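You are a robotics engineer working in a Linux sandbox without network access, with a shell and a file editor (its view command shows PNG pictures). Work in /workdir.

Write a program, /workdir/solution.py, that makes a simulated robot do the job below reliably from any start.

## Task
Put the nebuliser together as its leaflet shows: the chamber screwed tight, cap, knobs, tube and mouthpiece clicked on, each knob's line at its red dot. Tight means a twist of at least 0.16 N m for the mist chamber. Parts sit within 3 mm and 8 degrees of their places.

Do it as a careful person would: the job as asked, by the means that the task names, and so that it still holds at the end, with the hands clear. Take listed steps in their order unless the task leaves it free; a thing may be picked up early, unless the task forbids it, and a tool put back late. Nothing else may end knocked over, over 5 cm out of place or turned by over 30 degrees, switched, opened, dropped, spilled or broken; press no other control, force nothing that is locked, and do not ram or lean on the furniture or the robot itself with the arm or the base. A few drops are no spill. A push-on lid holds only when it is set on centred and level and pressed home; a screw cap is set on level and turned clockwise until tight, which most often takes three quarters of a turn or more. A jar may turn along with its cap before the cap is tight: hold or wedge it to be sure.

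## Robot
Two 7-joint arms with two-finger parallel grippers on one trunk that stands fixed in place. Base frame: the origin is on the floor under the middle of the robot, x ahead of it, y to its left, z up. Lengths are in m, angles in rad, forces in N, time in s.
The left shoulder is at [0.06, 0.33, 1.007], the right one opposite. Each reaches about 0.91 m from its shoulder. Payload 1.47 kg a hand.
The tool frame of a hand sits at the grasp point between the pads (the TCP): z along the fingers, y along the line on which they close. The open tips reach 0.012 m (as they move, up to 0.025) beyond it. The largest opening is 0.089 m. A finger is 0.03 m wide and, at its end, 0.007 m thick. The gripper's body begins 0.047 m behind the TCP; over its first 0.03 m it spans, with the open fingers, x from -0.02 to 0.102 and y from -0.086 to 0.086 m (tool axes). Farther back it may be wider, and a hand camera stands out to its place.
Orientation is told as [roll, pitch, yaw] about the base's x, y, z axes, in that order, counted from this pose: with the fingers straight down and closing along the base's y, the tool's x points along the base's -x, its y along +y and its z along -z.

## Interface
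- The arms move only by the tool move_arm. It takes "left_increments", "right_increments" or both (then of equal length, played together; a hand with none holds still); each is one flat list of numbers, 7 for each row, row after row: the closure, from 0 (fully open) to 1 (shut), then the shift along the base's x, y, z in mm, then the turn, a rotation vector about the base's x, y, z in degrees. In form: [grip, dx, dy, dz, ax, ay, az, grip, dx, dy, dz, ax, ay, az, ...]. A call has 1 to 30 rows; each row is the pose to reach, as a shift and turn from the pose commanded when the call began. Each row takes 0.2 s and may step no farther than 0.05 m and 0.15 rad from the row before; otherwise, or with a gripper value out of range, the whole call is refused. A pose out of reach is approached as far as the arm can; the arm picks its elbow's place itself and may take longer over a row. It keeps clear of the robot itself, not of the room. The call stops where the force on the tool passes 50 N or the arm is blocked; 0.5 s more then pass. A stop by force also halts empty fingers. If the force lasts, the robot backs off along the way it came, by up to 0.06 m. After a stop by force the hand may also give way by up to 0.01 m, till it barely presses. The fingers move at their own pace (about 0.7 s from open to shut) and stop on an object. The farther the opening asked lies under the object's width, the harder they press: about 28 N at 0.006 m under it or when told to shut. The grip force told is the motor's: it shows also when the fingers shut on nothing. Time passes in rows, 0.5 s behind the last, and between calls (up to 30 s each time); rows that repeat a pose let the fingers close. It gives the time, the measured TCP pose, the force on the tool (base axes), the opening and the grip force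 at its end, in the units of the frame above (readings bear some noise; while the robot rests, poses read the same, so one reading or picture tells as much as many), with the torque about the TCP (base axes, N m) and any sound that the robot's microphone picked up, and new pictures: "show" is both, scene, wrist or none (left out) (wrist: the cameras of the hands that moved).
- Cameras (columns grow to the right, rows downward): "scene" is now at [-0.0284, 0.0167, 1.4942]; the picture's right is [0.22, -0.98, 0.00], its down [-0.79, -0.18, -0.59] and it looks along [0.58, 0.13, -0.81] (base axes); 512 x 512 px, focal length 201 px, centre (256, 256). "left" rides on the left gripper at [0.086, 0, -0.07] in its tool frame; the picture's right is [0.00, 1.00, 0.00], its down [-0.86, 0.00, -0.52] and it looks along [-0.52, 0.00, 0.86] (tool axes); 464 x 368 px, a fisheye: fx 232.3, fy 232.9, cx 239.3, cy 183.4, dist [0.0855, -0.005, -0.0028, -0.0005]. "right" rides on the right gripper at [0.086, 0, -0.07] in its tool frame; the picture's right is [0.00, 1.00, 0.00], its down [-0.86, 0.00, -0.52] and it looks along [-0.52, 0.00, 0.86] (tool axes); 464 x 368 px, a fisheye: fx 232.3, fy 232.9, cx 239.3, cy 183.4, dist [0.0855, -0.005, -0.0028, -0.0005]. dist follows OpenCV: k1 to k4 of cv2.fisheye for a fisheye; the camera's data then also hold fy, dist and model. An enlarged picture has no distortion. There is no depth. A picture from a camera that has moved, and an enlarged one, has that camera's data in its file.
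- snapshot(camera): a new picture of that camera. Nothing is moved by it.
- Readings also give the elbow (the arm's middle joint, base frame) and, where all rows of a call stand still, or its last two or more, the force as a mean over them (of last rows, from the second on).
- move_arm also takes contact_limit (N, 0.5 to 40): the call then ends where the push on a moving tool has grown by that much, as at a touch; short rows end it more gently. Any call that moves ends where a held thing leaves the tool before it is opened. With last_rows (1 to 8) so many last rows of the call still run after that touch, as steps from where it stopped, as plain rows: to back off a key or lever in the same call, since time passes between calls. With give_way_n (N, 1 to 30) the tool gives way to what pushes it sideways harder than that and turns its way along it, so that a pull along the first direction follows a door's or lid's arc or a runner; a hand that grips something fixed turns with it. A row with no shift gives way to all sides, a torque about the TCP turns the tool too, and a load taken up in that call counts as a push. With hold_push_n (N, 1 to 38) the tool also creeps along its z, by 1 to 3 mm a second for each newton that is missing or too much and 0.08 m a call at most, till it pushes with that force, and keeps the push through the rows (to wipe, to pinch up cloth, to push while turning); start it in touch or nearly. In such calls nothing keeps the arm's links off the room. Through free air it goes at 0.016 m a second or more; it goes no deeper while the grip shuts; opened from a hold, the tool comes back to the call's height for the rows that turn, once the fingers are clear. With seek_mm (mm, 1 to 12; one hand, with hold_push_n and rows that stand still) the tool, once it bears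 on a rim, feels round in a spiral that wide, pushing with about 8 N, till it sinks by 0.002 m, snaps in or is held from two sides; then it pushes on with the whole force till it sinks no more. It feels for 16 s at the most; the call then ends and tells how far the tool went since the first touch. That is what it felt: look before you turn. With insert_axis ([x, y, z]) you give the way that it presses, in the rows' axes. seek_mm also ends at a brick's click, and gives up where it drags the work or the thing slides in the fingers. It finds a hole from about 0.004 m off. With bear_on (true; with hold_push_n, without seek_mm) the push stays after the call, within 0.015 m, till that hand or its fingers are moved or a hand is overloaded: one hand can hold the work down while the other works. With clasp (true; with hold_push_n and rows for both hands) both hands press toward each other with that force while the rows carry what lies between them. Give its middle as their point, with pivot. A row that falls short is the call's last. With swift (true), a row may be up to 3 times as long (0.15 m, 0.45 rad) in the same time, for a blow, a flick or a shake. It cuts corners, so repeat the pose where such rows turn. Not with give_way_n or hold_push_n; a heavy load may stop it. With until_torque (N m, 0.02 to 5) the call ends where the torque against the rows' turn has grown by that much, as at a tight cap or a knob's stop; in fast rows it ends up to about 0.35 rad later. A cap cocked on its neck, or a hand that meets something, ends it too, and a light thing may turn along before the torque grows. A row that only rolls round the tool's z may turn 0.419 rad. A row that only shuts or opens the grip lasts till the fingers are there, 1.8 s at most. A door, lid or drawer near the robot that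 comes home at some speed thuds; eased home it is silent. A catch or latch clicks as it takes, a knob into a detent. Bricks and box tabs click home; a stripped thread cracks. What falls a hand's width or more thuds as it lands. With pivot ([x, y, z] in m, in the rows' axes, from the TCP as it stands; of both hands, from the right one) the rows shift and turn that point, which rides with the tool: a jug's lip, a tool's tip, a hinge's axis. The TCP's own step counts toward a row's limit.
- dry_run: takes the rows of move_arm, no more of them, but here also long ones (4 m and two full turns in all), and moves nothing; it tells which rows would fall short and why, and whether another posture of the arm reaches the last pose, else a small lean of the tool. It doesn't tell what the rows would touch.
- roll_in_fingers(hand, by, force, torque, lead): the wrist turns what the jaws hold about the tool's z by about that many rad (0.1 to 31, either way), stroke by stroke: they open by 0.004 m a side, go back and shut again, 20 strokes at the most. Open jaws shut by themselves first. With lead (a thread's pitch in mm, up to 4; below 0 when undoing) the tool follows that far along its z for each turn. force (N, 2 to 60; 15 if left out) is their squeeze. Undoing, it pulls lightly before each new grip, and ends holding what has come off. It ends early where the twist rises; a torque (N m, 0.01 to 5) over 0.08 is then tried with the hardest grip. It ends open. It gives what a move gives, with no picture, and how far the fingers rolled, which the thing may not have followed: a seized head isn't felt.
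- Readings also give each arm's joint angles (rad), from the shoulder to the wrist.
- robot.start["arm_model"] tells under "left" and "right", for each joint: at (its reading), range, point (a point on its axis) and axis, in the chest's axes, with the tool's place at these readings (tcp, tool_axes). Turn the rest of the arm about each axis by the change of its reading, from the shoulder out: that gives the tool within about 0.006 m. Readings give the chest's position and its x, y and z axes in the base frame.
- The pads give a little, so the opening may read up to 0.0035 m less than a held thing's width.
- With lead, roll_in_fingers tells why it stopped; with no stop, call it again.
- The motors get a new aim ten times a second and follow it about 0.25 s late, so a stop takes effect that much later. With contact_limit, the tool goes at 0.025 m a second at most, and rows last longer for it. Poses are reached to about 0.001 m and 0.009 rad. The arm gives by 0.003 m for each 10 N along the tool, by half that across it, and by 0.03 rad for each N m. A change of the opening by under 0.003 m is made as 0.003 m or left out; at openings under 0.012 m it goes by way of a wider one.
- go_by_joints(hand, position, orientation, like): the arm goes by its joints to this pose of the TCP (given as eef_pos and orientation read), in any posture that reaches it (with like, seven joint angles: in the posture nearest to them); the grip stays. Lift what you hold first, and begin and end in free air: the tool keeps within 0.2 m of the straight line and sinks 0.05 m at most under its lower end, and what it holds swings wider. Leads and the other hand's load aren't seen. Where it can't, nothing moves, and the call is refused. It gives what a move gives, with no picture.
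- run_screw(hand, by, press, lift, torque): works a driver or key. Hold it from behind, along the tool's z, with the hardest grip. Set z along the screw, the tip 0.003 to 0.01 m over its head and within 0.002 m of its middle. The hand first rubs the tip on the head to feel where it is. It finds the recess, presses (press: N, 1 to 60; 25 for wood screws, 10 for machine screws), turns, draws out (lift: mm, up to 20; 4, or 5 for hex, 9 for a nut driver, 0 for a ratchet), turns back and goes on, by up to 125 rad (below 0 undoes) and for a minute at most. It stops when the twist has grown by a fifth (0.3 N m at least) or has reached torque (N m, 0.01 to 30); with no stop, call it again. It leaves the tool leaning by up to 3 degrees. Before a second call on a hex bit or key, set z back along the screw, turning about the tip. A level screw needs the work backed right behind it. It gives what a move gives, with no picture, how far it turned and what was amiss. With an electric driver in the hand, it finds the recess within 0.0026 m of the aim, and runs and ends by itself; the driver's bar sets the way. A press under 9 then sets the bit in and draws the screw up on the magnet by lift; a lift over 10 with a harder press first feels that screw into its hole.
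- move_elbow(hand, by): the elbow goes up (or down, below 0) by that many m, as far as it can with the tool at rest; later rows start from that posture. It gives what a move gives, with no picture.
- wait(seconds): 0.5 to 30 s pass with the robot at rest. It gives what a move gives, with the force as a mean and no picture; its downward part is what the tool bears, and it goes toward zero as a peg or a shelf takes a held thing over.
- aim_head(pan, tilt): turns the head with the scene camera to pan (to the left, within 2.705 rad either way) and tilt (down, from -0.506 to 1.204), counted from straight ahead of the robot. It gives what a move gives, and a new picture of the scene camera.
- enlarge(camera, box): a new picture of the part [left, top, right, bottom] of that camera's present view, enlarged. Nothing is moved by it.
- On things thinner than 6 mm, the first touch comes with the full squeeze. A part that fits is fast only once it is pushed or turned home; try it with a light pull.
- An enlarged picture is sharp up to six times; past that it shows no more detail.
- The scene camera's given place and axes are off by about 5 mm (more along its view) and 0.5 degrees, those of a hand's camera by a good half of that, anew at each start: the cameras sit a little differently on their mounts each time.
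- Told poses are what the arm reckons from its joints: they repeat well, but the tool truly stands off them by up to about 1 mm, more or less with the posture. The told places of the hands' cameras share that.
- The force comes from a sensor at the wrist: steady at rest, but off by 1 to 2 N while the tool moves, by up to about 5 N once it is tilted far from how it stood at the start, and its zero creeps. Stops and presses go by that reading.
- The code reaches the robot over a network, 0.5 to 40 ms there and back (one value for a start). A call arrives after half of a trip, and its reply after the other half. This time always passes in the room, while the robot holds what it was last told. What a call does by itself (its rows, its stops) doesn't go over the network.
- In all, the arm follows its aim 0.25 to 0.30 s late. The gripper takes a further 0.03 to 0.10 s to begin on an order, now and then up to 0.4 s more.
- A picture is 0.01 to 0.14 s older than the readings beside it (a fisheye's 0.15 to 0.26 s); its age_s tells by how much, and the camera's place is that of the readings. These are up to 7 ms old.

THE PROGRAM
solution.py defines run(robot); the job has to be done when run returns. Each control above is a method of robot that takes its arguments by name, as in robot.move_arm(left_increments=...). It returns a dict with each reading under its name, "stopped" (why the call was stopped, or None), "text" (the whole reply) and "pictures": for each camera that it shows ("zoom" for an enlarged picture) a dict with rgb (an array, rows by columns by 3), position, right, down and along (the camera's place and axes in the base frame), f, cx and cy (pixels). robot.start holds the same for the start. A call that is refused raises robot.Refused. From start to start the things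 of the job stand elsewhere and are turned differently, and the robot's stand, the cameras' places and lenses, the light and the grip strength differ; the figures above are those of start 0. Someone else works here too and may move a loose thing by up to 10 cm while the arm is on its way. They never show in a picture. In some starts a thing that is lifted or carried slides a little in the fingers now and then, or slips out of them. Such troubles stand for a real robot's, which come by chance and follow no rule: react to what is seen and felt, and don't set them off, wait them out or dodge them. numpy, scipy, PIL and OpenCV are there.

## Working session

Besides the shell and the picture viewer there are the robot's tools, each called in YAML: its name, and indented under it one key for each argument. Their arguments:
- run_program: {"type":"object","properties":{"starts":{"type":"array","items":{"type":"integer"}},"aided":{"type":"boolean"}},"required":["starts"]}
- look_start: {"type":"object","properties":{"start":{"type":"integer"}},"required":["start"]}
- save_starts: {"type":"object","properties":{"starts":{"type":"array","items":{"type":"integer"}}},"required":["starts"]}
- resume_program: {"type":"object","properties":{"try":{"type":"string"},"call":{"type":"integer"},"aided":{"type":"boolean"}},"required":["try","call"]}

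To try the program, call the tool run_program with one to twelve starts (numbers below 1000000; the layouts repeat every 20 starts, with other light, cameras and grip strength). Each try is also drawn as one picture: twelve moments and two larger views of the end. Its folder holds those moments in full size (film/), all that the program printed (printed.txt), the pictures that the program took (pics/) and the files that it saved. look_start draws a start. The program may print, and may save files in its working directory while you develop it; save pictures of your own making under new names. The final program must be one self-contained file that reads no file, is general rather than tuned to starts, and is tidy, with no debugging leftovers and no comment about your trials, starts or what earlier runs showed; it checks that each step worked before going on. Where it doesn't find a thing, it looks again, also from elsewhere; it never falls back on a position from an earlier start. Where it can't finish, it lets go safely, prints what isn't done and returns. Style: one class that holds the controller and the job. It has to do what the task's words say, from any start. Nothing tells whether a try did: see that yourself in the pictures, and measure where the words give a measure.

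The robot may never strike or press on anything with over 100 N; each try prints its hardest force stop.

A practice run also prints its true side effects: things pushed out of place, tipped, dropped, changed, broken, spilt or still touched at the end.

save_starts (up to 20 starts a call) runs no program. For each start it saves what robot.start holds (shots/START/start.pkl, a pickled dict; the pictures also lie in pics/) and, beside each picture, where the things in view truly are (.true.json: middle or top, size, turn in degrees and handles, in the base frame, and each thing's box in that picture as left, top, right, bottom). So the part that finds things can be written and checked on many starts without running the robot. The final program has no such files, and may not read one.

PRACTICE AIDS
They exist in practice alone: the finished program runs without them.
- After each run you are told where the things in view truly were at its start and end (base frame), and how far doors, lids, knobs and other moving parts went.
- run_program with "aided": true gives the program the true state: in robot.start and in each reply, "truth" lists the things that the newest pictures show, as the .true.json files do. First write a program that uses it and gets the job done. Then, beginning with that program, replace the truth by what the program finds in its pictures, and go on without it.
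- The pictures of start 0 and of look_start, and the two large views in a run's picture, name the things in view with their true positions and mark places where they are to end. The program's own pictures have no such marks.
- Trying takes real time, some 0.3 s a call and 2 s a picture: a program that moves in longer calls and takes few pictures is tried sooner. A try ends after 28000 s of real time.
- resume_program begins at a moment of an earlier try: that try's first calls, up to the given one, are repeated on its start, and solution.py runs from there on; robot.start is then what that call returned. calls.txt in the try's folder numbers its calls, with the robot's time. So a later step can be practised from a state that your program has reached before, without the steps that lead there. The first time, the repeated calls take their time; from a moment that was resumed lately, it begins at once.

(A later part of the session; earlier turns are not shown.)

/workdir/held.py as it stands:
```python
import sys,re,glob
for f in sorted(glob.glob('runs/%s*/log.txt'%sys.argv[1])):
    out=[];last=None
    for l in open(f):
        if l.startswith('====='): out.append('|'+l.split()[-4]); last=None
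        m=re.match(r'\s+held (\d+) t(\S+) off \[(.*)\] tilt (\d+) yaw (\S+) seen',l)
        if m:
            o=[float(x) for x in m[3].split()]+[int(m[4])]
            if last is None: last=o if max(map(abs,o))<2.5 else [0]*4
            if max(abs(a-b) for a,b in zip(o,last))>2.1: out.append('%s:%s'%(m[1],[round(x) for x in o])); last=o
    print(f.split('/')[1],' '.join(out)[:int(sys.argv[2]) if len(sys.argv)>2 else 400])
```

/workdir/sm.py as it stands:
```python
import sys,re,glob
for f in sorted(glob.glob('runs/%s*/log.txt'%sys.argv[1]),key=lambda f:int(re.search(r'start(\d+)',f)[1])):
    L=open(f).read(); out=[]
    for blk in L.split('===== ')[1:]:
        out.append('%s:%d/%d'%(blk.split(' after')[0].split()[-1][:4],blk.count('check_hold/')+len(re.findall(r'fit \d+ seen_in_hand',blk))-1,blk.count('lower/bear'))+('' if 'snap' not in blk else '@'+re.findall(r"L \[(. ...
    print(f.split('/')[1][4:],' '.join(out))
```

run_program:
  starts: [1,2,3,4,6,7,8,9]
  aided: true

```text
start 1: the program ran to its end; ended at 106 s after 68 calls; force stops 0; side effects: neb filter is still touched; picture: runs/015_start1/film.png
truly, at the start (base frame, m): nebuliser base middle [0.684, 0.032, 0.785], turned -91.0 degrees; cup holder ring middle [0.59, 0.183, 0.758], turned -91.0 degrees; medicine cup middle [0.591, 0.268, 0.766], turned -91.0 degrees; green baffle middle [0.675, 0.182, 0.773], turned -91.0 degrees; air filter middle [0.672, -0.118, 0.761], turned -91.0 degrees; mist chamber middle [0.696, 0.267, 0.791], turned -91.0 degrees; ribbed tube middle [0.76, 0.186, 0.782], turned -91.0 degrees; mouthpiece middle [0.752, -0.118, 0.775], turned -91.0 degrees; filter cap middle [0.672, -0.188, 0.763], turned -91.0 degrees; mist knob middle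 [0.592, -0.117, 0.759], turned -91.0 degrees; timer knob middle [0.592, -0.187, 0.759], turned -91.0 degrees; plaster pack middle [0.565, 0.42, 0.748], turned -87.0 degrees; nebuliser parts board middle [0.674, 0.032, 0.751], turned -91.0 degrees; folded green t-shirt middle [0.661, -0.425, 0.771], turned -89.0 degrees; gauze pack middle [0.64, 0.415, 0.748], turned -94.0 degrees; folded green t-shirt middle [0.66, -0.434, 0.75], turned -91.0 degrees
truly, at the end (base frame, m): nebuliser base middle [0.684, 0.032, 0.785], turned -91.0 degrees; cup holder ring middle [0.59, 0.183, 0.758], turned -91.0 degrees; medicine cup middle [0.591, 0.268, 0.766], turned -91.0 degrees; green baffle middle [0.675, 0.182, 0.773], turned -91.0 degrees; air filter middle [0.709, 0.078, 0.829], turned -85.0 degrees; mist chamber middle [0.696, 0.267, 0.791], turned -91.0 degrees; ribbed tube middle [0.76, 0.186, 0.782], turned -91.0 degrees; mouthpiece middle [0.752, -0.118, 0.775], turned -91.0 degrees; filter cap middle [0.672, -0.188, 0.763], turned -91.0 degrees; mist knob middle [0.592, -0.117, 0.759], turned -91.0 degrees; timer knob middle [0.592, -0.187, 0.759], turned -91.0 degrees; nebuliser parts board middle [0.674, 0.032, 0.751], turned -91.0 degrees; gauze pack middle [0.64, 0.415, 0.748], turned -94.0 degrees; plaster pack middle [0.565, 0.42, 0.748], turned -87.0 degrees; ointment pack middle [0.715, 0.42, 0.748], turned -88.0 degrees; wipe pack middle [0.79, 0.415, 0.748], turned -92.0 degrees
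the air filter does not go on
END t 105.9 calls 68 fitted 0

start 2: the program ran to its end; ended at 734 s after 460 calls; force stops 0; side effects: neb mouth is still touched; picture: runs/015_start2/film.png
truly, at the start (base frame, m): nebuliser base middle [0.69, 0.02, 0.785], turned -90.0 degrees; cup holder ring middle [0.595, 0.17, 0.758], turned -90.0 degrees; medicine cup middle [0.595, 0.255, 0.766], turned -90.0 degrees; green baffle middle [0.68, 0.17, 0.773], turned -90.0 degrees; air filter middle [0.68, -0.13, 0.761], turned -90.0 degrees; mist chamber middle [0.7, 0.255, 0.791], turned -90.0 degrees; ribbed tube middle [0.765, 0.175, 0.782], turned -90.0 degrees; mouthpiece middle [0.76, -0.13, 0.775], turned -90.0 degrees; filter cap middle [0.68, -0.2, 0.763], turned -90.0 degrees; mist knob middle [0.6, -0.13, 0.759], turned -90.0 degrees; timer knob middle [0.6, -0.2, 0.759], turned -90.0 degrees; plaster pack middle [0.565, 0.42, 0.748], turned -87.0 degrees; nebuliser parts board middle [0.68, 0.02, 0.751], turned -90.0 degrees
truly, at the end (base frame, m): nebuliser base middle [0.689, 0.02, 0.785], turned -91.0 degrees; cup holder ring middle [0.688, -0.024, 0.821], turned -91.0 degrees; medicine cup middle [0.687, -0.024, 0.822], turned -91.0 degrees; green baffle middle [0.687, -0.024, 0.832], turned -87.0 degrees; air filter middle [0.717, 0.07, 0.813], turned -92.0 degrees; mist chamber middle [0.688, -0.025, 0.843], turned -91.0 degrees; ribbed tube middle [0.688, -0.025, 0.898], turned -90.0 degrees; mouthpiece middle [0.689, -0.025, 0.962], turned -91.0 degrees; filter cap middle [0.718, 0.07, 0.816], turned -91.0 degrees; mist knob middle [0.664, 0.084, 0.812], turned -91.0 degrees; timer knob middle [0.663, 0.038,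 0.812], turned -91.0 degrees; nebuliser parts board middle [0.68, 0.02, 0.751], turned -90.0 degrees; nebuliser leaflet middle [0.962, 0.127, 0.873], turned -88.0 degrees; gauze pack middle [0.64, 0.415, 0.748], turned -94.0 degrees; plaster pack middle [0.565, 0.42, 0.748], turned -87.0 degrees; ointment pack middle [0.715, 0.42, 0.748], turned -88.0 degrees
the mist knob is not in the fingers
the mouthpiece does not go on
END t 733.6 calls 460 fitted 9

start 3: the program ran to its end; ended at 346 s after 223 calls; force stops 0; side effects: neb baffle is still touched; picture: runs/015_start3/film.png
truly, at the start (base frame, m): nebuliser base middle [0.696, 0.025, 0.785], turned -87.0 degrees; cup holder ring middle [0.593, 0.17, 0.758], turned -87.0 degrees; medicine cup middle [0.589, 0.255, 0.766], turned -87.0 degrees; green baffle middle [0.678, 0.175, 0.773], turned -87.0 degrees; air filter middle [0.694, -0.125, 0.761], turned -87.0 degrees; mist chamber middle [0.694, 0.261, 0.791], turned -87.0 degrees; ribbed tube middle [0.763, 0.184, 0.782], turned -87.0 degrees; mouthpiece middle [0.773, -0.121, 0.775], turned -87.0 degrees; filter cap middle [0.697, -0.195, 0.763], turned -87.0 degrees; mist knob middle [0.614, -0.129, 0.759], turned -87.0 degrees; timer knob middle [0.617, -0.199, 0.759], turned -87.0 degrees; plaster pack middle [0.565, 0.42, 0.748], turned -87.0 degrees; gauze pack middle [0.64, 0.415, 0.748], turned -94.0 degrees; ointment pack middle [0.715, 0.42, 0.748], turned -88.0 degrees
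truly, at the end (base frame, m): nebuliser base middle [0.696, 0.025, 0.785], turned -87.0 degrees; cup holder ring middle [0.699, -0.02, 0.821], turned -87.0 degrees; medicine cup middle [0.699, -0.02, 0.822], turned -87.0 degrees; green baffle middle [0.655, -0.012, 0.88], turned -89.0 degrees; mist chamber middle [0.694, 0.26, 0.791], turned -87.0 degrees; ribbed tube middle [0.763, 0.184, 0.782], turned -87.0 degrees; mouthpiece middle [0.773, -0.121, 0.775], turned -87.0 degrees; filter cap middle [0.721, 0.077, 0.816], turned -86.0 degrees; mist knob middle [0.667, 0.088, 0.812], turned -86.0 degrees; timer knob middle [0.669, 0.042, 0.812], turned -87.0 degrees; nebuliser parts board middle [0.686, 0.025, 0.751], turned -87.0 degrees; folded green t-shirt middle [0.661, -0.425, 0.771], turned -89.0 degrees; folded green t-shirt middle [0.66, -0.434, 0.75], turned -91.0 degrees; nebuliser leaflet middle [1.0, 0.105, 0.873], turned -92.0 degrees; green t-shirt middle [0.964, -0.289, 0.777], its own corners (two of the hem, then the upper outer ends) [[0.884, -0.289, 0.742], [0.958, -0.278, 0.741], [1.013, -0.383, 0.741], [0.91, -0.207, 0.741]], the middle of its top edge [1.048, -0.303, 0.745], 19% lying open; purple dish middle [0.87, -0.515, 0.751], turned -90.0 degrees
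the filter cap is not where it was
the medicine cup is not in its place
END t 345.2 calls 223 fitted 6

start 4: the program ran to its end; ended at 733 s after 473 calls; force stops 0; side effects: neb mouth is still touched; picture: runs/015_start4/film.png
truly, at the start (base frame, m): nebuliser base middle [0.694, 0.04, 0.785], turned -88.0 degrees; cup holder ring middle [0.594, 0.187, 0.758], turned -88.0 degrees; medicine cup middle [0.591, 0.272, 0.766], turned -88.0 degrees; green baffle middle [0.679, 0.19, 0.773], turned -88.0 degrees; air filter middle [0.688, -0.11, 0.761], turned -88.0 degrees; mist chamber middle [0.696, 0.275, 0.791], turned -88.0 degrees; ribbed tube middle [0.764, 0.197, 0.782], turned -88.0 degrees; mouthpiece middle [0.768, -0.108, 0.775], turned -88.0 degrees; filter cap middle [0.69, -0.18, 0.763], turned -88.0 degrees; mist knob middle [0.608, -0.113, 0.759], turned -88.0 degrees; timer knob middle [0.61, -0.183, 0.759], turned -88.0 degrees; plaster pack middle [0.565, 0.42, 0.748], turned -87.0 degrees; nebuliser parts board middle [0.684, 0.04, 0.751], turned -88.0 degrees; gauze pack middle [0.64, 0.415, 0.748], turned -94.0 degrees; folded green t-shirt middle [0.661, -0.425, 0.771], turned -89.0 degrees
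truly, at the end (base frame, m): nebuliser base middle [0.694, 0.04, 0.785], turned -88.0 degrees; cup holder ring middle [0.695, -0.005, 0.821], turned -88.0 degrees; medicine cup middle [0.695, -0.005, 0.822], turned -88.0 degrees; green baffle middle [0.694, -0.005, 0.832], turned -86.0 degrees; air filter middle [0.72, 0.09, 0.814], turned -88.0 degrees; mist chamber middle [0.695, -0.005, 0.843], turned -88.0 degrees; ribbed tube middle [0.695, -0.005, 0.898], turned -88.0 degrees; mouthpiece middle [0.696, -0.005, 0.962], turned -88.0 degrees; filter cap middle [0.72, 0.09, 0.816], turned -85.0 degrees; mist knob middle [0.666, 0.103, 0.812], turned -88.0 degrees; timer knob middle [0.667, 0.057, 0.812], turned -88.0 degrees; nebuliser parts board middle [0.683, 0.039, 0.751], turned -88.0 degrees; gauze pack middle [0.64, 0.415, 0.748], turned -94.0 degrees; plaster pack middle [0.565, 0.42, 0.748], turned -87.0 degrees; nebuliser leaflet middle [1.025, 0.038, 0.873], turned -88.0 degrees; ointment pack middle [0.715, 0.42, 0.748], turned -88.0 degrees
the mouthpiece does not go on
END t 732.5 calls 473 fitted 9

start 6: the program ran to its end; ended at 335 s after 220 calls; force stops 0; side effects: neb baffle is still touched; picture: runs/015_start6/film.png
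truly, at the start (base frame, m): nebuliser base middle [0.685, 0.03, 0.785], turned -92.0 degrees; cup holder ring middle [0.595, 0.184, 0.758], turned -92.0 degrees; medicine cup middle [0.598, 0.269, 0.766], turned -92.0 degrees; green baffle middle [0.68, 0.181, 0.773], turned -92.0 degrees; air filter middle [0.67, -0.119, 0.761], turned -92.0 degrees; mist chamber middle [0.703, 0.265, 0.791], turned -92.0 degrees; ribbed tube middle [0.765, 0.183, 0.782], turned -92.0 degrees; mouthpiece middle [0.749, -0.122, 0.775], turned -92.0 degrees; filter cap middle [0.667, -0.189, 0.763], turned -92.0 degrees; mist knob middle [0.59, -0.116, 0.759], turned -92.0 degrees; timer knob middle [0.587, -0.186, 0.759], turned -92.0 degrees; plaster pack middle [0.565, 0.42, 0.748], turned -87.0 degrees
truly, at the end (base frame, m): nebuliser base middle [0.685, 0.03, 0.785], turned -92.0 degrees; cup holder ring middle [0.683, -0.016, 0.821], turned -92.0 degrees; medicine cup middle [0.683, -0.016, 0.822], turned -93.0 degrees; green baffle middle [0.642, 0.0, 0.881], turned -92.0 degrees; air filter middle [0.715, 0.079, 0.813], turned -93.0 degrees; mist chamber middle [0.703, 0.265, 0.791], turned -92.0 degrees; ribbed tube middle [0.765, 0.183, 0.782], turned -92.0 degrees; mouthpiece middle [0.749, -0.122, 0.775], turned -92.0 degrees; filter cap middle [0.715, 0.079, 0.816], turned -92.0 degrees; mist knob middle [0.661, 0.095, 0.812], turned -92.0 degrees; timer knob middle [0.659, 0.049, 0.812], turned -93.0 degrees; nebuliser parts board middle [0.675, 0.031, 0.751], turned -92.0 degrees; folded green t-shirt middle [0.661, -0.425, 0.771], turned -89.0 degrees; folded green t-shirt middle [0.66, -0.434, 0.75], turned -91.0 degrees; nebuliser leaflet middle [1.005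, 0.138, 0.873], turned -88.0 degrees; green t-shirt middle [0.964, -0.289, 0.777], its own corners (two of the hem, then the upper outer ends) [[0.884, -0.289, 0.742], [0.958, -0.278, 0.741], [1.013, -0.383, 0.741], [0.91, -0.207, 0.741]], the middle of its top edge [1.048, -0.303, 0.745], 19% lying open
the medicine cup is not in its place
END t 334.2 calls 220 fitted 6

start 7: the program ran to its end; ended at 330 s after 210 calls; force stops 0; side effects: neb baffle is still touched; picture: runs/015_start7/film.png
truly, at the start (base frame, m): nebuliser base middle [0.69, 0.02, 0.785], turned -90.0 degrees; cup holder ring middle [0.595, 0.17, 0.758], turned -90.0 degrees; medicine cup middle [0.595, 0.255, 0.766], turned -90.0 degrees; green baffle middle [0.68, 0.17, 0.773], turned -90.0 degrees; air filter middle [0.68, -0.13, 0.761], turned -90.0 degrees; mist chamber middle [0.7, 0.255, 0.791], turned -90.0 degrees; ribbed tube middle [0.765, 0.175, 0.782], turned -90.0 degrees; mouthpiece middle [0.76, -0.13, 0.775], turned -90.0 degrees; filter cap middle [0.68, -0.2, 0.763], turned -90.0 degrees; mist knob middle [0.6, -0.13, 0.759], turned -90.0 degrees; timer knob middle [0.6, -0.2, 0.759], turned -90.0 degrees; plaster pack middle [0.565, 0.42, 0.748], turned -87.0 degrees; folded green t-shirt middle [0.661, -0.425, 0.771], turned -89.0 degrees; nebuliser parts board middle [0.68, 0.02, 0.751], turned -90.0 degrees; folded green t-shirt middle [0.66, -0.434, 0.75], turned -91.0 degrees
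truly, at the end (base frame, m): nebuliser base middle [0.69, 0.02, 0.785], turned -90.0 degrees; cup holder ring middle [0.69, -0.025, 0.821], turned -90.0 degrees; medicine cup middle [0.69, -0.026, 0.822], turned -90.0 degrees; green baffle middle [0.65, -0.01, 0.882], turned -90.0 degrees; air filter middle [0.718, 0.07, 0.813], turned -90.0 degrees; mist chamber middle [0.7, 0.255, 0.791], turned -90.0 degrees; ribbed tube middle [0.765, 0.175, 0.782], turned -90.0 degrees; mouthpiece middle [0.76, -0.13, 0.775], turned -90.0 degrees; filter cap middle [0.718, 0.07, 0.816], turned -90.0 degrees; mist knob middle [0.664, 0.084, 0.812], turned -90.0 degrees; timer knob middle [0.664, 0.038, 0.812], turned -90.0 degrees; nebuliser parts board middle [0.68, 0.02, 0.751], turned -90.0 degrees; folded green t-shirt middle [0.661, -0.425, 0.771], turned -89.0 degrees; folded green t-shirt middle [0.66, -0.434, 0.75], turned -91.0 degrees; green t-shirt middle [0.964, -0.289, 0.777], its own corners (two of the hem, then the upper outer ends) [[0.884, -0.289, 0.742], [0.958, -0.278, 0.741], [1.013, -0.383, 0.741], [0.91, -0.207, 0.741]], the middle of its top edge [1.048, -0.303, 0.745], 19% lying open; nebuliser leaflet middle [1.029, 0.099, 0.873], turned -94.0 degrees
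the mist knob is not where it was
the medicine cup is not in its place
END t 329.8 calls 210 fitted 6

start 8: the program ran to its end; ended at 448 s after 291 calls; force stops 0; side effects: neb chamber is still touched; picture: runs/015_start8/film.png
truly, at the start (base frame, m): nebuliser base middle [0.689, 0.024, 0.785], turned -88.0 degrees; cup holder ring middle [0.59, 0.172, 0.758], turned -88.0 degrees; medicine cup middle [0.588, 0.257, 0.766], turned -88.0 degrees; green baffle middle [0.675, 0.174, 0.773], turned -88.0 degrees; air filter middle [0.683, -0.126, 0.761], turned -88.0 degrees; mist chamber middle [0.693, 0.259, 0.791], turned -88.0 degrees; ribbed tube middle [0.76, 0.181, 0.782], turned -88.0 degrees; mouthpiece middle [0.763, -0.124, 0.775], turned -88.0 degrees; filter cap middle [0.685, -0.196, 0.763], turned -88.0 degrees; mist knob middle [0.603, -0.128, 0.759], turned -88.0 degrees; timer knob middle [0.605, -0.198, 0.759], turned -88.0 degrees; plaster pack middle [0.565, 0.42, 0.748], turned -87.0 degrees; nebuliser parts board middle [0.679, 0.024, 0.751], turned -88.0 degrees; folded green t-shirt middle [0.661, -0.425, 0.771], turned -89.0 degrees
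truly, at the end (base frame, m): nebuliser base middle [0.689, 0.024, 0.785], turned -88.0 degrees; cup holder ring middle [0.69, -0.02, 0.821], turned -89.0 degrees; medicine cup middle [0.69, -0.02, 0.822], turned -89.0 degrees; green baffle middle [0.689, -0.019, 0.832], turned -87.0 degrees; air filter middle [0.716, 0.075, 0.813], turned -88.0 degrees; mist chamber middle [0.69, -0.023, 0.902], turned -88.0 degrees; ribbed tube middle [0.76, 0.181, 0.782], turned -88.0 degrees; mouthpiece middle [0.763, -0.124, 0.775], turned -88.0 degrees; filter cap middle [0.715, 0.075, 0.816], turned -89.0 degrees; mist knob middle [0.661, 0.087, 0.812], turned -88.0 degrees; timer knob middle [0.662, 0.041, 0.812], turned -89.0 degrees; nebuliser parts board middle [0.679, 0.024, 0.751], turned -88.0 degrees; folded green t-shirt middle [0.661, -0.425, 0.771], turned -89.0 degrees; folded green t-shirt middle [0.66, -0.434, 0.75], turned -91.0 degrees; nebuliser leaflet middle [1.015, 0.151, 0.873], turned -85.0 degrees; green t-shirt middle [0.964, -0.289, 0.777], its own corners (two of the hem, then the upper outer ends) [[0.884, -0.289, 0.742], [0.958, -0.278, 0.741], [1.013, -0.383, 0.741], [0.91, -0.207, 0.741]], the middle of its top edge [1.048, -0.303, 0.745], 19% lying open
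the mist chamber does not go on
END t 448.0 calls 291 fitted 7

start 9: the program ran to its end; ended at 229 s after 150 calls; force stops 0; side effects: neb hood is still touched; picture: runs/015_start9/film.png
truly, at the start (base frame, m): nebuliser base middle [0.683, 0.024, 0.785], turned -88.0 degrees; cup holder ring middle [0.584, 0.171, 0.758], turned -88.0 degrees; medicine cup middle [0.581, 0.256, 0.766], turned -88.0 degrees; green baffle middle [0.669, 0.174, 0.773], turned -88.0 degrees; air filter middle [0.677, -0.126, 0.761], turned -88.0 degrees; mist chamber middle [0.686, 0.259, 0.791], turned -88.0 degrees; ribbed tube middle [0.753, 0.181, 0.782], turned -88.0 degrees; mouthpiece middle [0.757, -0.124, 0.775], turned -88.0 degrees; filter cap middle [0.679, -0.196, 0.763], turned -88.0 degrees; mist knob middle [0.597, -0.128, 0.759], turned -88.0 degrees; timer knob middle [0.599, -0.198, 0.759], turned -88.0 degrees; plaster pack middle [0.565, 0.42, 0.748], turned -87.0 degrees; gauze pack middle [0.64, 0.415, 0.748], turned -94.0 degrees; folded green t-shirt middle [0.661, -0.425, 0.771], turned -89.0 degrees; ointment pack middle [0.715, 0.42, 0.748], turned -88.0 degrees
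truly, at the end (base frame, m): nebuliser base middle [0.683, 0.024, 0.785], turned -88.0 degrees; cup holder ring middle [0.584, 0.171, 0.758], turned -88.0 degrees; medicine cup middle [0.581, 0.256, 0.766], turned -88.0 degrees; green baffle middle [0.669, 0.174, 0.773], turned -88.0 degrees; air filter middle [0.709, 0.074, 0.813], turned -89.0 degrees; mist chamber middle [0.686, 0.259, 0.791], turned -88.0 degrees; ribbed tube middle [0.753, 0.181, 0.782], turned -88.0 degrees; mouthpiece middle [0.757, -0.124, 0.775], turned -88.0 degrees; filter cap middle [0.71, 0.074, 0.844], turned -55.0 degrees; mist knob middle [0.597, -0.128, 0.759], turned -88.0 degrees; nebuliser parts board middle [0.673, 0.024, 0.751], turned -88.0 degrees; gauze pack middle [0.64, 0.415, 0.748], turned -94.0 degrees; plaster pack middle [0.565, 0.42, 0.748], turned -87.0 degrees; ointment pack middle [0.715, 0.42, 0.748], turned -88.0 degrees; wipe pack middle [0.79, 0.415, 0.748], turned -92.0 degrees; nebuliser leaflet middle [0.994, 0.104, 0.873], turned -97.0 degrees
the filter cap is not in the fingers
the filter cap does not go on
END t 229.3 calls 150 fitted 1
```

```bash
cd /workdir; python3 sm.py 015; python3 held.py 015 700
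```

```text
start1 filt:5/0!
start2 filt:1/0 cap:1/0@24 knob:0/0! knob:1/0@22 knob:1/0@27 ring:1/0 cup:1/0 baff:1/0 cham:1/0 tube:1/0@16 mout:5/13!
start3 filt:1/0 cap:-1/0! cap:1/0@0 knob:1/0@22 knob:1/0@21 ring:1/0 cup:1/0 baff:0/0!
start4 filt:1/0 cap:1/0@19 knob:1/0@12 knob:1/1@12 ring:1/0 cup:1/0 baff:1/0 cham:4/7 tube:1/0@17 mout:5/15!
start6 filt:1/0 cap:1/0@15 knob:1/0@12 knob:1/0@12 ring:1/0 cup:1/0 baff:0/0!
start7 filt:1/0 cap:1/0@15 knob:-1/0! knob:1/0@12 knob:1/0@21 ring:1/0 cup:1/0 baff:0/0!
start8 filt:1/0 cap:1/0@20 knob:1/0@12 knob:1/0@18 ring:1/0 cup:1/0 baff:1/0 cham:5/10!
start9 filt:1/0 cap:0/0! cap:5/22!
015_start1 |filter 41:[-2, -1, -1, 4] 42:[-2, -1, -1, 10] 53:[-2, 0, 0, 21] 57:[-3, -3, 0, 20] 58:[-2, -2, 0, 23] 66:[-5, -1, 0, 23]
015_start2 |filter |cap 65:[0, 0, -1, 0] |knob 99:[0, 0, 3, 0] 100:[0, -1, -1, 0] |knob |knob |ring |cup 211:[-1, 0, -17, 0] 212:[-1, 0, 0, 0] |baffle 233:[-1, -2, -5, 2] 234:[-1, 0, 0, 2] |chamber 259:[-4, 0, -3, 0] 260:[0, -1, 0, 0] 279:[-1, 0, 4, 0] 291:[-1, -1, 2, 0] 312:[-1, 0, -1, 0] 334:[-1, -1, -4, 0] |tube 356:[0, -1, 3, 0] 357:[-1, -1, 0, 0] |mouthpiece 391:[1, 0, 22, 0] 392:[0, 0, -1, 0]
015_start3 |filter |cap |cap 64:[1, 1, 2, 0] 66:[1, 0, 2, 3] 71:[0, 0, -1, 0] |knob |knob |ring |cup 197:[1, 0, -17, 0] 198:[0, 0, 0, 0] |baffle 219:[0, -1, -4, 1] 220:[0, 1, 1, 1]
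015_start4 |filter |cap 55:[0, 0, 3, 0] 56:[0, 0, 1, 0] 57:[0, 0, 2, 3] 62:[0, 0, 0, 0] |knob |knob |ring |cup 185:[-1, 0, -17, 0] 186:[-1, 0, 1, 0] |baffle 211:[0, 0, -5, 1] 212:[-1, 0, 0, 1] |chamber 233:[-4, 1, -2, 0] 234:[-1, 0, 1, 0] 283:[0, 0, 6, 0] 294:[-1, 0, 4, 0] 315:[0, 0, 1, 0] 345:[1, 1, -2, 0] |tube 367:[1, -1, 4, 0] 368:[-1, 0, 0, 0] |mouthpiece 408:[0, -1, 23, 0] 409:[0, 0, 0, 0]
015_start6 |filter |cap |knob 93:[1, 0, 5, 0] 94:[1, 1, 1, 0] |knob 126:[2, 1, 2, 0] |ring |cup 190:[-1, 0, -15, 0] 191:[0, 0, 1, 0] |baffle 216:[0, -1, -4, 1] 217:[0, 0, 1, 1]
015_start7 |filter |cap 55:[1, -2, 4, 0] 56:[1, 0, 1, 0] |knob |knob 93:[1, 0, 4, 0] 94:[2, 0, 1, 0] |knob |ring |cup 183:[1, 0, -17, 0] 184:[0, 1, 0, 0] |baffle 206:[1, 0, -4, 0] 207:[0, 1, 1, 0]
015_start8 |filter |cap |knob 96:[0, 1, 4, 0] 97:[1, 0, 1, 0] |knob |ring |cup 183:[1, -1, -17, 0] 184:[-1, 0, 0, 0] |baffle 209:[0, 0, -4, 1] 210:[-1, 0, 0, 1] |chamber 235:[-2, 0, -4, 0] 236:[-1, -1, -1, 0]
015_start9 |filter |cap 59:[-67, -83, -89, 180] |cap 71:[-1, 1, -1, 180] 73:[-1, 0, 2, 178] 78:[-1, 0, -1, 178]
```

```bash
cd /workdir && ls && wc -l src/*.py && cat src/a_geo.py
```

```text
M2.pkl
build.py
e1.py
e2.py
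e3.py
e4.py
e5.py
e6.py
ed.py
f1.py
f2.py
g1.py
geo.pkl
held.py
k1.py
lib0.py
m.png
m1.png
mont.py
off.py
pics
r1.py
r2.py
runs
s1.py
shots
sm.py
solution.py
src
start0
summ.py
v1.py
v2.py
views.json
x1.py
  311 src/a_geo.py
   78 src/b_parts.py
   92 src/c0.py
  563 src/c_job.py
   56 src/z_dev.py
    4 src/z_run.py
 1104 total
from types import SimpleNamespace

import cv2
import numpy as np
from scipy.optimize import least_squares
from scipy.spatial.transform import Rotation

UP = np.array([0.0, 0.0, 1.0])


def unit(vector):
    return vector / np.maximum(np.linalg.norm(vector, axis=-1, keepdims=True), 1e-9)


def turn(axis, degrees):
    return Rotation.from_euler(axis, degrees, degrees=True).as_matrix()


def frame(origin=(0, 0, 0), axes=None):
    pose = np.eye(4)
    pose[:3, 3] = origin
    if axes is not None:
        pose[:3, :3] = axes
    return pose


def carry(pose, points):
    return np.asarray(points) @ pose[:3, :3].T + pose[:3, 3]


def nudged(pose, step):
    """The pose shifted by step[:3] and turned about its origin by the vector step[3:]."""
    return frame(pose[:3, 3] + step[:3], Rotation.from_rotvec(step[3:]).as_matrix() @ pose[:3, :3])


def lathe(profile, place=None, marked=(), clear=False):
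    """A turned piece. Its (radius, height) profile runs outward, up and back in.

    marked lists the corners that show even where they are not on the outline.
    """
    profile = np.array(profile, float)
    low = profile[:, 1].min() - 1
    cells = np.rint((profile - [0, low]) * 10).astype(np.int32)
    solid = np.zeros(cells.max(axis=0)[::-1] + 10, np.uint8)
    if not clear:
        cv2.fillPoly(solid, [cells], 1)
    place = np.eye(4) if place is None else place
    return SimpleNamespace(profile=profile, low=low, marked=marked, place=place,
                           back=np.linalg.inv(place), solid=cv2.erode(solid, np.ones((5, 5))) > 0)


def piece_edges(piece, eye, spacing):
    """Points and tangents of the edges that a turned piece shows to an eye."""
    eye = carry(piece.back, eye)
    reach, bearing = np.hypot(eye[0], eye[1]), np.arctan2(eye[1], eye[0])
    corners = piece.profile
    sides = np.diff(corners, axis=0)
    normals = unit(sides[:, ::-1] * [1, -1])
    points, tangents = [np.zeros((0, 3))], [np.zeros((0, 3))]
    for i in range(1, len(corners) - 1):
        radius, height = corners[i]
        angle = np.linspace(0, 2 * np.pi, max(20, int(2 * np.pi * radius / spacing)), endpoint=False)
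        before, after = (n[0] * (reach * np.cos(angle - bearing) - radius) + n[1] * (eye[2] - height) > 0
                         for n in normals[i - 1:i + 1])
        if i in piece.marked:
            angle = angle[before | after]
        else:
            angle = angle[(before != after) & (normals[i - 1] @ sides[i] < 0)]
        cos, sin = np.cos(angle), np.sin(angle)
        points.append(np.column_stack([radius * cos, radius * sin, np.full_like(cos, height)]))
        tangents.append(np.column_stack([-sin, cos, np.zeros_like(cos)]))
    for corner, side, normal in zip(corners, sides, normals):
        count = int(np.linalg.norm(side) / spacing)
        if normal[0] < 0.05 or not count:
            continue
        grazing = (corner[0] - normal[1] * (eye[2] - corner[1]) / normal[0]) / max(reach, 1e-6)
        if abs(grazing) >= 1:
            continue
        along = corner + np.outer((np.arange(count) + 0.5) / count, side)
        for angle in bearing + np.arccos(grazing) * np.array([-1, 1]):
            plane = np.array([[np.cos(angle), np.sin(angle), 0], UP])
            points.append(along @ plane)
            tangents.append(np.tile(unit(side) @ plane, (count, 1)))
    return carry(piece.place, np.vstack(points)), np.vstack(tangents) @ piece.place[:3, :3].T


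def hidden(shape, points, eye):
    """Which points the shape hides from the eye, all in the shape's own frame."""
    rays = points[:, None] + unit(eye - points)[:, None] * np.arange(0.8, 90, 1.5)[:, None]
    blocked = np.zeros(len(points), bool)
    for piece in shape:
        local = carry(piece.back, rays)
        rows = np.clip((local[..., 2] - piece.low) * 10 + 0.5, 0, piece.solid.shape[0] - 1)
        columns = np.clip(np.hypot(local[..., 0], local[..., 1]) * 10 + 0.5, 0, piece.solid.shape[1] - 1)
        blocked |= piece.solid[rows.astype(int), columns.astype(int)].any(axis=1)
    return blocked


def make_view(picture, mount, tool=None, opening=0):
    """A picture with its camera, and with the place that a hand's fingers take up in it.

    mount is how the camera truly sits off its told place.
    """
    axes = np.column_stack([picture["right"], picture["down"], picture["along"]])
    told = frame(np.asarray(picture["position"]) * 1000, Rotation.from_matrix(axes).as_matrix())
    rgb = np.asarray(picture["rgb"], np.float32)
    view = SimpleNamespace(rgb=cv2.GaussianBlur(rgb, (0, 0), 0.8), told=told, pose=told @ mount, f=picture["f"],
                           centre=np.array([picture["cx"], picture["cy"]]) - 0.5,
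                           open=np.zeros(rgb.shape[:2], np.float32), fields={})
    view.open[4:-4, 4:-4] = 1
    for side in (-1, 1) if tool is not None else ():
        finger = [(x, side * (opening / 2 + out), finger_reach(opening) - back)
                  for x in (-17.5, 17.5) for back in (-2, 55) for out in (-1, 10 + 0.5 * back)]
        cv2.fillConvexPoly(view.open, cv2.convexHull(project(view, carry(tool, finger)).astype(np.int32)), 0)
    return view


def project(view, points, camera=None):
    local = carry(np.linalg.inv(view.pose if camera is None else camera), points)
    return local[..., :2] / np.maximum(local[..., 2:], 1) * view.f + view.centre


def sample(image, pixels):
    flat = pixels.reshape(len(pixels), -1, 2).astype(np.float32)
    values = cv2.remap(image, flat, None, cv2.INTER_LINEAR, borderMode=cv2.BORDER_REPLICATE)
    return values.reshape(pixels.shape[:-1] + image.shape[2:])


def finger_reach(opening):
    """How far the fingertips stand beyond the TCP at this opening."""
    return np.interp(opening, [0, 20, 35, 50, 65, 78, 89], [25, 25.8, 25.2, 23.4, 20.5, 16.5, 12])


def outline(view, shape, pose, spacing=1.0, covers=()):
    """The shape's visible edge points in its own frame, with their pixels and picture normals."""
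    eye = carry(np.linalg.inv(pose), view.pose[:3, 3])
    points, tangents = map(np.vstack, zip(*(piece_edges(piece, eye, spacing) for piece in shape)))
    keep = ~hidden(shape, points, eye)
    for cover, place in covers:
        back = np.linalg.inv(place)
        keep &= ~hidden(cover, carry(back @ pose, points), carry(back, view.pose[:3, 3]))
    points, tangents = points[keep], tangents[keep]
    pixels = project(view, carry(pose, points))
    along = unit(project(view, carry(pose, points + 0.05 * tangents)) - pixels)
    return points, pixels, along[:, ::-1] * [1, -1]


def nearest_edges(view, pixels, normals, window):
    """Offsets along the normals to the clearest colour edges nearby, and how clear these are."""
    span = int(np.ceil(window)) + 2
    steps = np.arange(-span, span + 0.1, 0.5)
    strip = pixels[:, None] + normals[:, None] * steps[:, None]
    sideways = (normals[:, ::-1] * [1, -1])[:, None]
    colours = sum(sample(view.rgb, strip + k * sideways) for k in (-1.5, 0, 1.5)) / 3
    slope = np.linalg.norm(colours[:, 2:] - colours[:, :-2], axis=2)
    left, middle, right = slope[:, :-2], slope[:, 1:-1], slope[:, 2:]
    steps = steps[2:-2]
    merit = np.sqrt(middle) * np.exp(-0.5 * (steps / window) ** 2) * ((middle >= left) & (middle > right))
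    best = np.arange(len(pixels)), merit.argmax(axis=1)
    bend = np.minimum(left[best] - 2 * middle[best] + right[best], -1e-6)
    offsets = steps[best[1]] + np.clip(0.25 * (left[best] - right[best]) / bend, -0.25, 0.25)
    return offsets, np.clip((middle[best] - 2) / 6, 0, 1) * (merit[best] > 0)


def edge_rows(view, shape, pose, window, covers=()):
    """Weighted linear equations for a step of the shape's pose, and how well each edge point agrees."""
    points, pixels, normals = outline(view, shape, pose, covers=covers)
    seen = sample(view.open, pixels) > 0.5 if len(points) else []
    if sum(seen) < 12:
        return np.zeros((0, 6)), np.zeros(0), np.zeros(0)
    points, pixels, normals = points[seen], pixels[seen], normals[seen]
    scale = view.f / np.linalg.norm(carry(pose, points.mean(axis=0)) - view.pose[:3, 3])
    window = max(window * scale, 1.5)
    offsets, clarity = nearest_edges(view, pixels, normals, window)
    steps = np.diag([1e-2] * 3 + [1e-4] * 3)
    moved = [project(view, carry(nudged(pose, step), points)) for step in steps]
    slopes = ((np.array(moved) - pixels) * normals).sum(axis=2).T / np.diag(steps)
    weights = np.sqrt(clarity) / (1 + (2 * offsets / window) ** 2) / np.hypot(1.0, 0.15 * scale)
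    return slopes * weights[:, None], offsets * weights, clarity * (abs(offsets) < max(0.35 * scale, 1.0))


def fit_pose(views, shape, guess, slack, covers=(), windows=(1.5, 1.0, 0.7, 0.5, 0.4, 0.4)):
    """Lay the shape's edges on those in the views; returns the pose and the share that agrees.

    The columns of slack are the ways in which, and how far, the guess may be wrong.
    """
    slack = np.diag(slack) if np.ndim(slack) == 1 else slack
    amounts, pose, share = np.zeros(slack.shape[1]), guess, 0.0
    for window in windows:
        slopes, offsets, agree = map(np.concatenate, zip(*(edge_rows(v, shape, pose, window, covers) for v in views)))
        if not len(offsets):
            return pose, 0.0
        slopes = slopes @ slack
        amounts += np.linalg.solve(slopes.T @ slopes + np.eye(len(amounts)), slopes.T @ offsets - amounts)
        pose, share = nudged(guess, slack @ amounts), agree.mean()
    return pose, share


def edge_field(view, blur):
    """Per pixel, how clearly (up to 1) and across which direction the colour changes."""
    soft = cv2.GaussianBlur(view.rgb, (0, 0), blur)
    across, down = (cv2.Sobel(soft, cv2.CV_32F, *order) * blur / 8 for order in ((1, 0), (0, 1)))
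    tensor = np.dstack([(across * across).sum(axis=2), (across * down).sum(axis=2), (down * down).sum(axis=2)])
    power = tensor[..., 0] + tensor[..., 2]
    around = cv2.dilate(power, np.ones((2 * int(1.5 * blur) + 1,) * 2))
    return np.dstack([tensor[..., 0] - tensor[..., 2], 2 * tensor[..., 1]]) / (around + 9)[..., None]


def likeness(view, ground, tint):
    """Per pixel, how well its colour, taken against the board's, agrees with the tint."""
    red, green, blue = np.moveaxis(np.log((view.rgb + 8) / (ground + 8)), -1, 0)
    light = np.maximum(np.maximum(red, green), blue)
    spread = 0.09 + 0.3 * np.hypot(*tint[:2])
    hue = np.exp(-0.5 * ((red - green - tint[0]) ** 2 + (blue - green - tint[1]) ** 2) / spread ** 2)
    stands_out = np.clip(np.maximum(light / 0.3, np.hypot(red - green, blue - green) / 0.25) - 0.3, 0, 1)
    return (hue * stands_out * np.exp(-0.5 * ((light - tint[2]) / 0.6) ** 2)).astype(np.float32)


def match(view, shape, pose, shifts, covers=(), paint=None):
    """For each shift of the pose, how well the view shows the shape's edges and the paint within them."""
    scale = view.f / np.linalg.norm(pose[:3, 3] - view.pose[:3, 3])
    blur = max(round(1.4 * scale) / 2, 1.0)
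    if blur not in view.fields:
        view.fields[blur] = np.dstack([edge_field(view, blur) * view.open[..., None], view.open])
    points, _, normals = outline(view, shape, pose, 2.0, covers)
    if len(points) < 12:
        return np.zeros(len(shifts))
    pixels = project(view, carry(pose, points) + shifts[:, None])
    wanted = np.column_stack([normals[:, 0] ** 2 - normals[:, 1] ** 2, 2 * normals[:, 0] * normals[:, 1]])
    found = sample(view.fields[blur], pixels)
    scores = (found[..., :2] * wanted).sum(axis=(1, 2)) / np.maximum(found[..., 2].sum(axis=1), len(points) / 2)
    if paint is not None:
        scores *= np.sqrt(sample(paint, 0.8 * pixels + 0.2 * pixels.mean(axis=1, keepdims=True)).mean(axis=1))
    return scores


def best_pose(view, shape, guesses, shifts, covers=(), paint=None):
    """Of the guessed poses, each moved by each shift, the one that the view shows best, and its score."""
    scores = np.array([match(view, shape, guess, shifts, covers, paint) for guess in guesses])
    guess, shift = np.unravel_index(scores.argmax(), scores.shape)
    return frame(shifts[shift]) @ guesses[guess], scores.max()


def grid(reach, step, first=(1, 0, 0), second=(0, 1, 0)):
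    """Shifts that cover a square in the plane of two directions."""
    ticks = np.arange(-reach, reach + step / 2, step)
    return np.stack(np.meshgrid(ticks, ticks), axis=-1).reshape(-1, 2) @ np.array([first, second], float)


def heading(pose):
    """The bearing of a pose's x axis, in degrees."""
    return np.degrees(np.arctan2(pose[1, 0], pose[0, 0]))


def slant(pose):
    """How far a pose's z axis is off the vertical, in degrees."""
    return np.degrees(np.arccos(np.clip(pose[2, 2], -1, 1)))


def wrapped(angle, period=360):
    return (angle + period / 2) % period - period / 2


def leaning(point, bearing, tilt, opening):
    """The tool pose with the fingertips at the point, leaning toward the bearing, the camera ahead of them."""
    axes = turn("z", bearing) @ turn("y", -tilt) @ np.diag([1.0, -1, -1])
    return frame(point - axes @ [-9, 0, finger_reach(opening)], axes)


def raised(pose, height):
    return frame(height * UP) @ pose


def swung(pose, centre, degrees):
    """The pose turned about the vertical through the centre."""
    return frame(centre, turn("z", degrees)) @ frame(-centre) @ pose


def step_between(start, goal):
    return np.r_[goal[:3, 3] - start[:3, 3], Rotation.from_matrix(goal[:3, :3] @ start[:3, :3].T).as_rotvec()]


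def way_between(start, goal, pace):
    """Poses from behind the start up to the goal, at most a pace apart."""
    step = step_between(start, goal)
    count = int(max(np.linalg.norm(step[:3]) / pace, np.linalg.norm(step[3:]) / 0.12)) + 1
    return [nudged(start, step * (i + 1) / count) for i in range(count)]


def apart(first, second):
    """The level distance between two poses."""
    return np.linalg.norm(first[:2, 3] - second[:2, 3])


def hand_points(opening):
    """Points on the fingers and on the face of the gripper's body, in the tool frame."""
    fingers = [(x, side * (opening / 2 + out), finger_reach(opening) - back)
               for x in (-15, 0, 15) for side in (-1, 1) for back in (0, 12, 25, 45) for out in (0, 7 + 0.4 * back)]
    return np.vstack([fingers, grid(1, 0.25) * [61, 86, 0] + [41, 0, -47]])


def stretch(shoulder, tool):
    """How far the wrist is from the shoulder with the tool at this pose."""
    way = shoulder - carry(tool, [0, 0, -247])
    along = way @ tool[:3, 2]
    return np.hypot(along, np.linalg.norm(way - along * tool[:3, 2]) - 76)


def tipped(pose, pivot, rotation):
    """The pose turned by the rotation vector about the pivot."""
    return frame(pivot, Rotation.from_rotvec(rotation).as_matrix()) @ frame(-pivot) @ pose
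```

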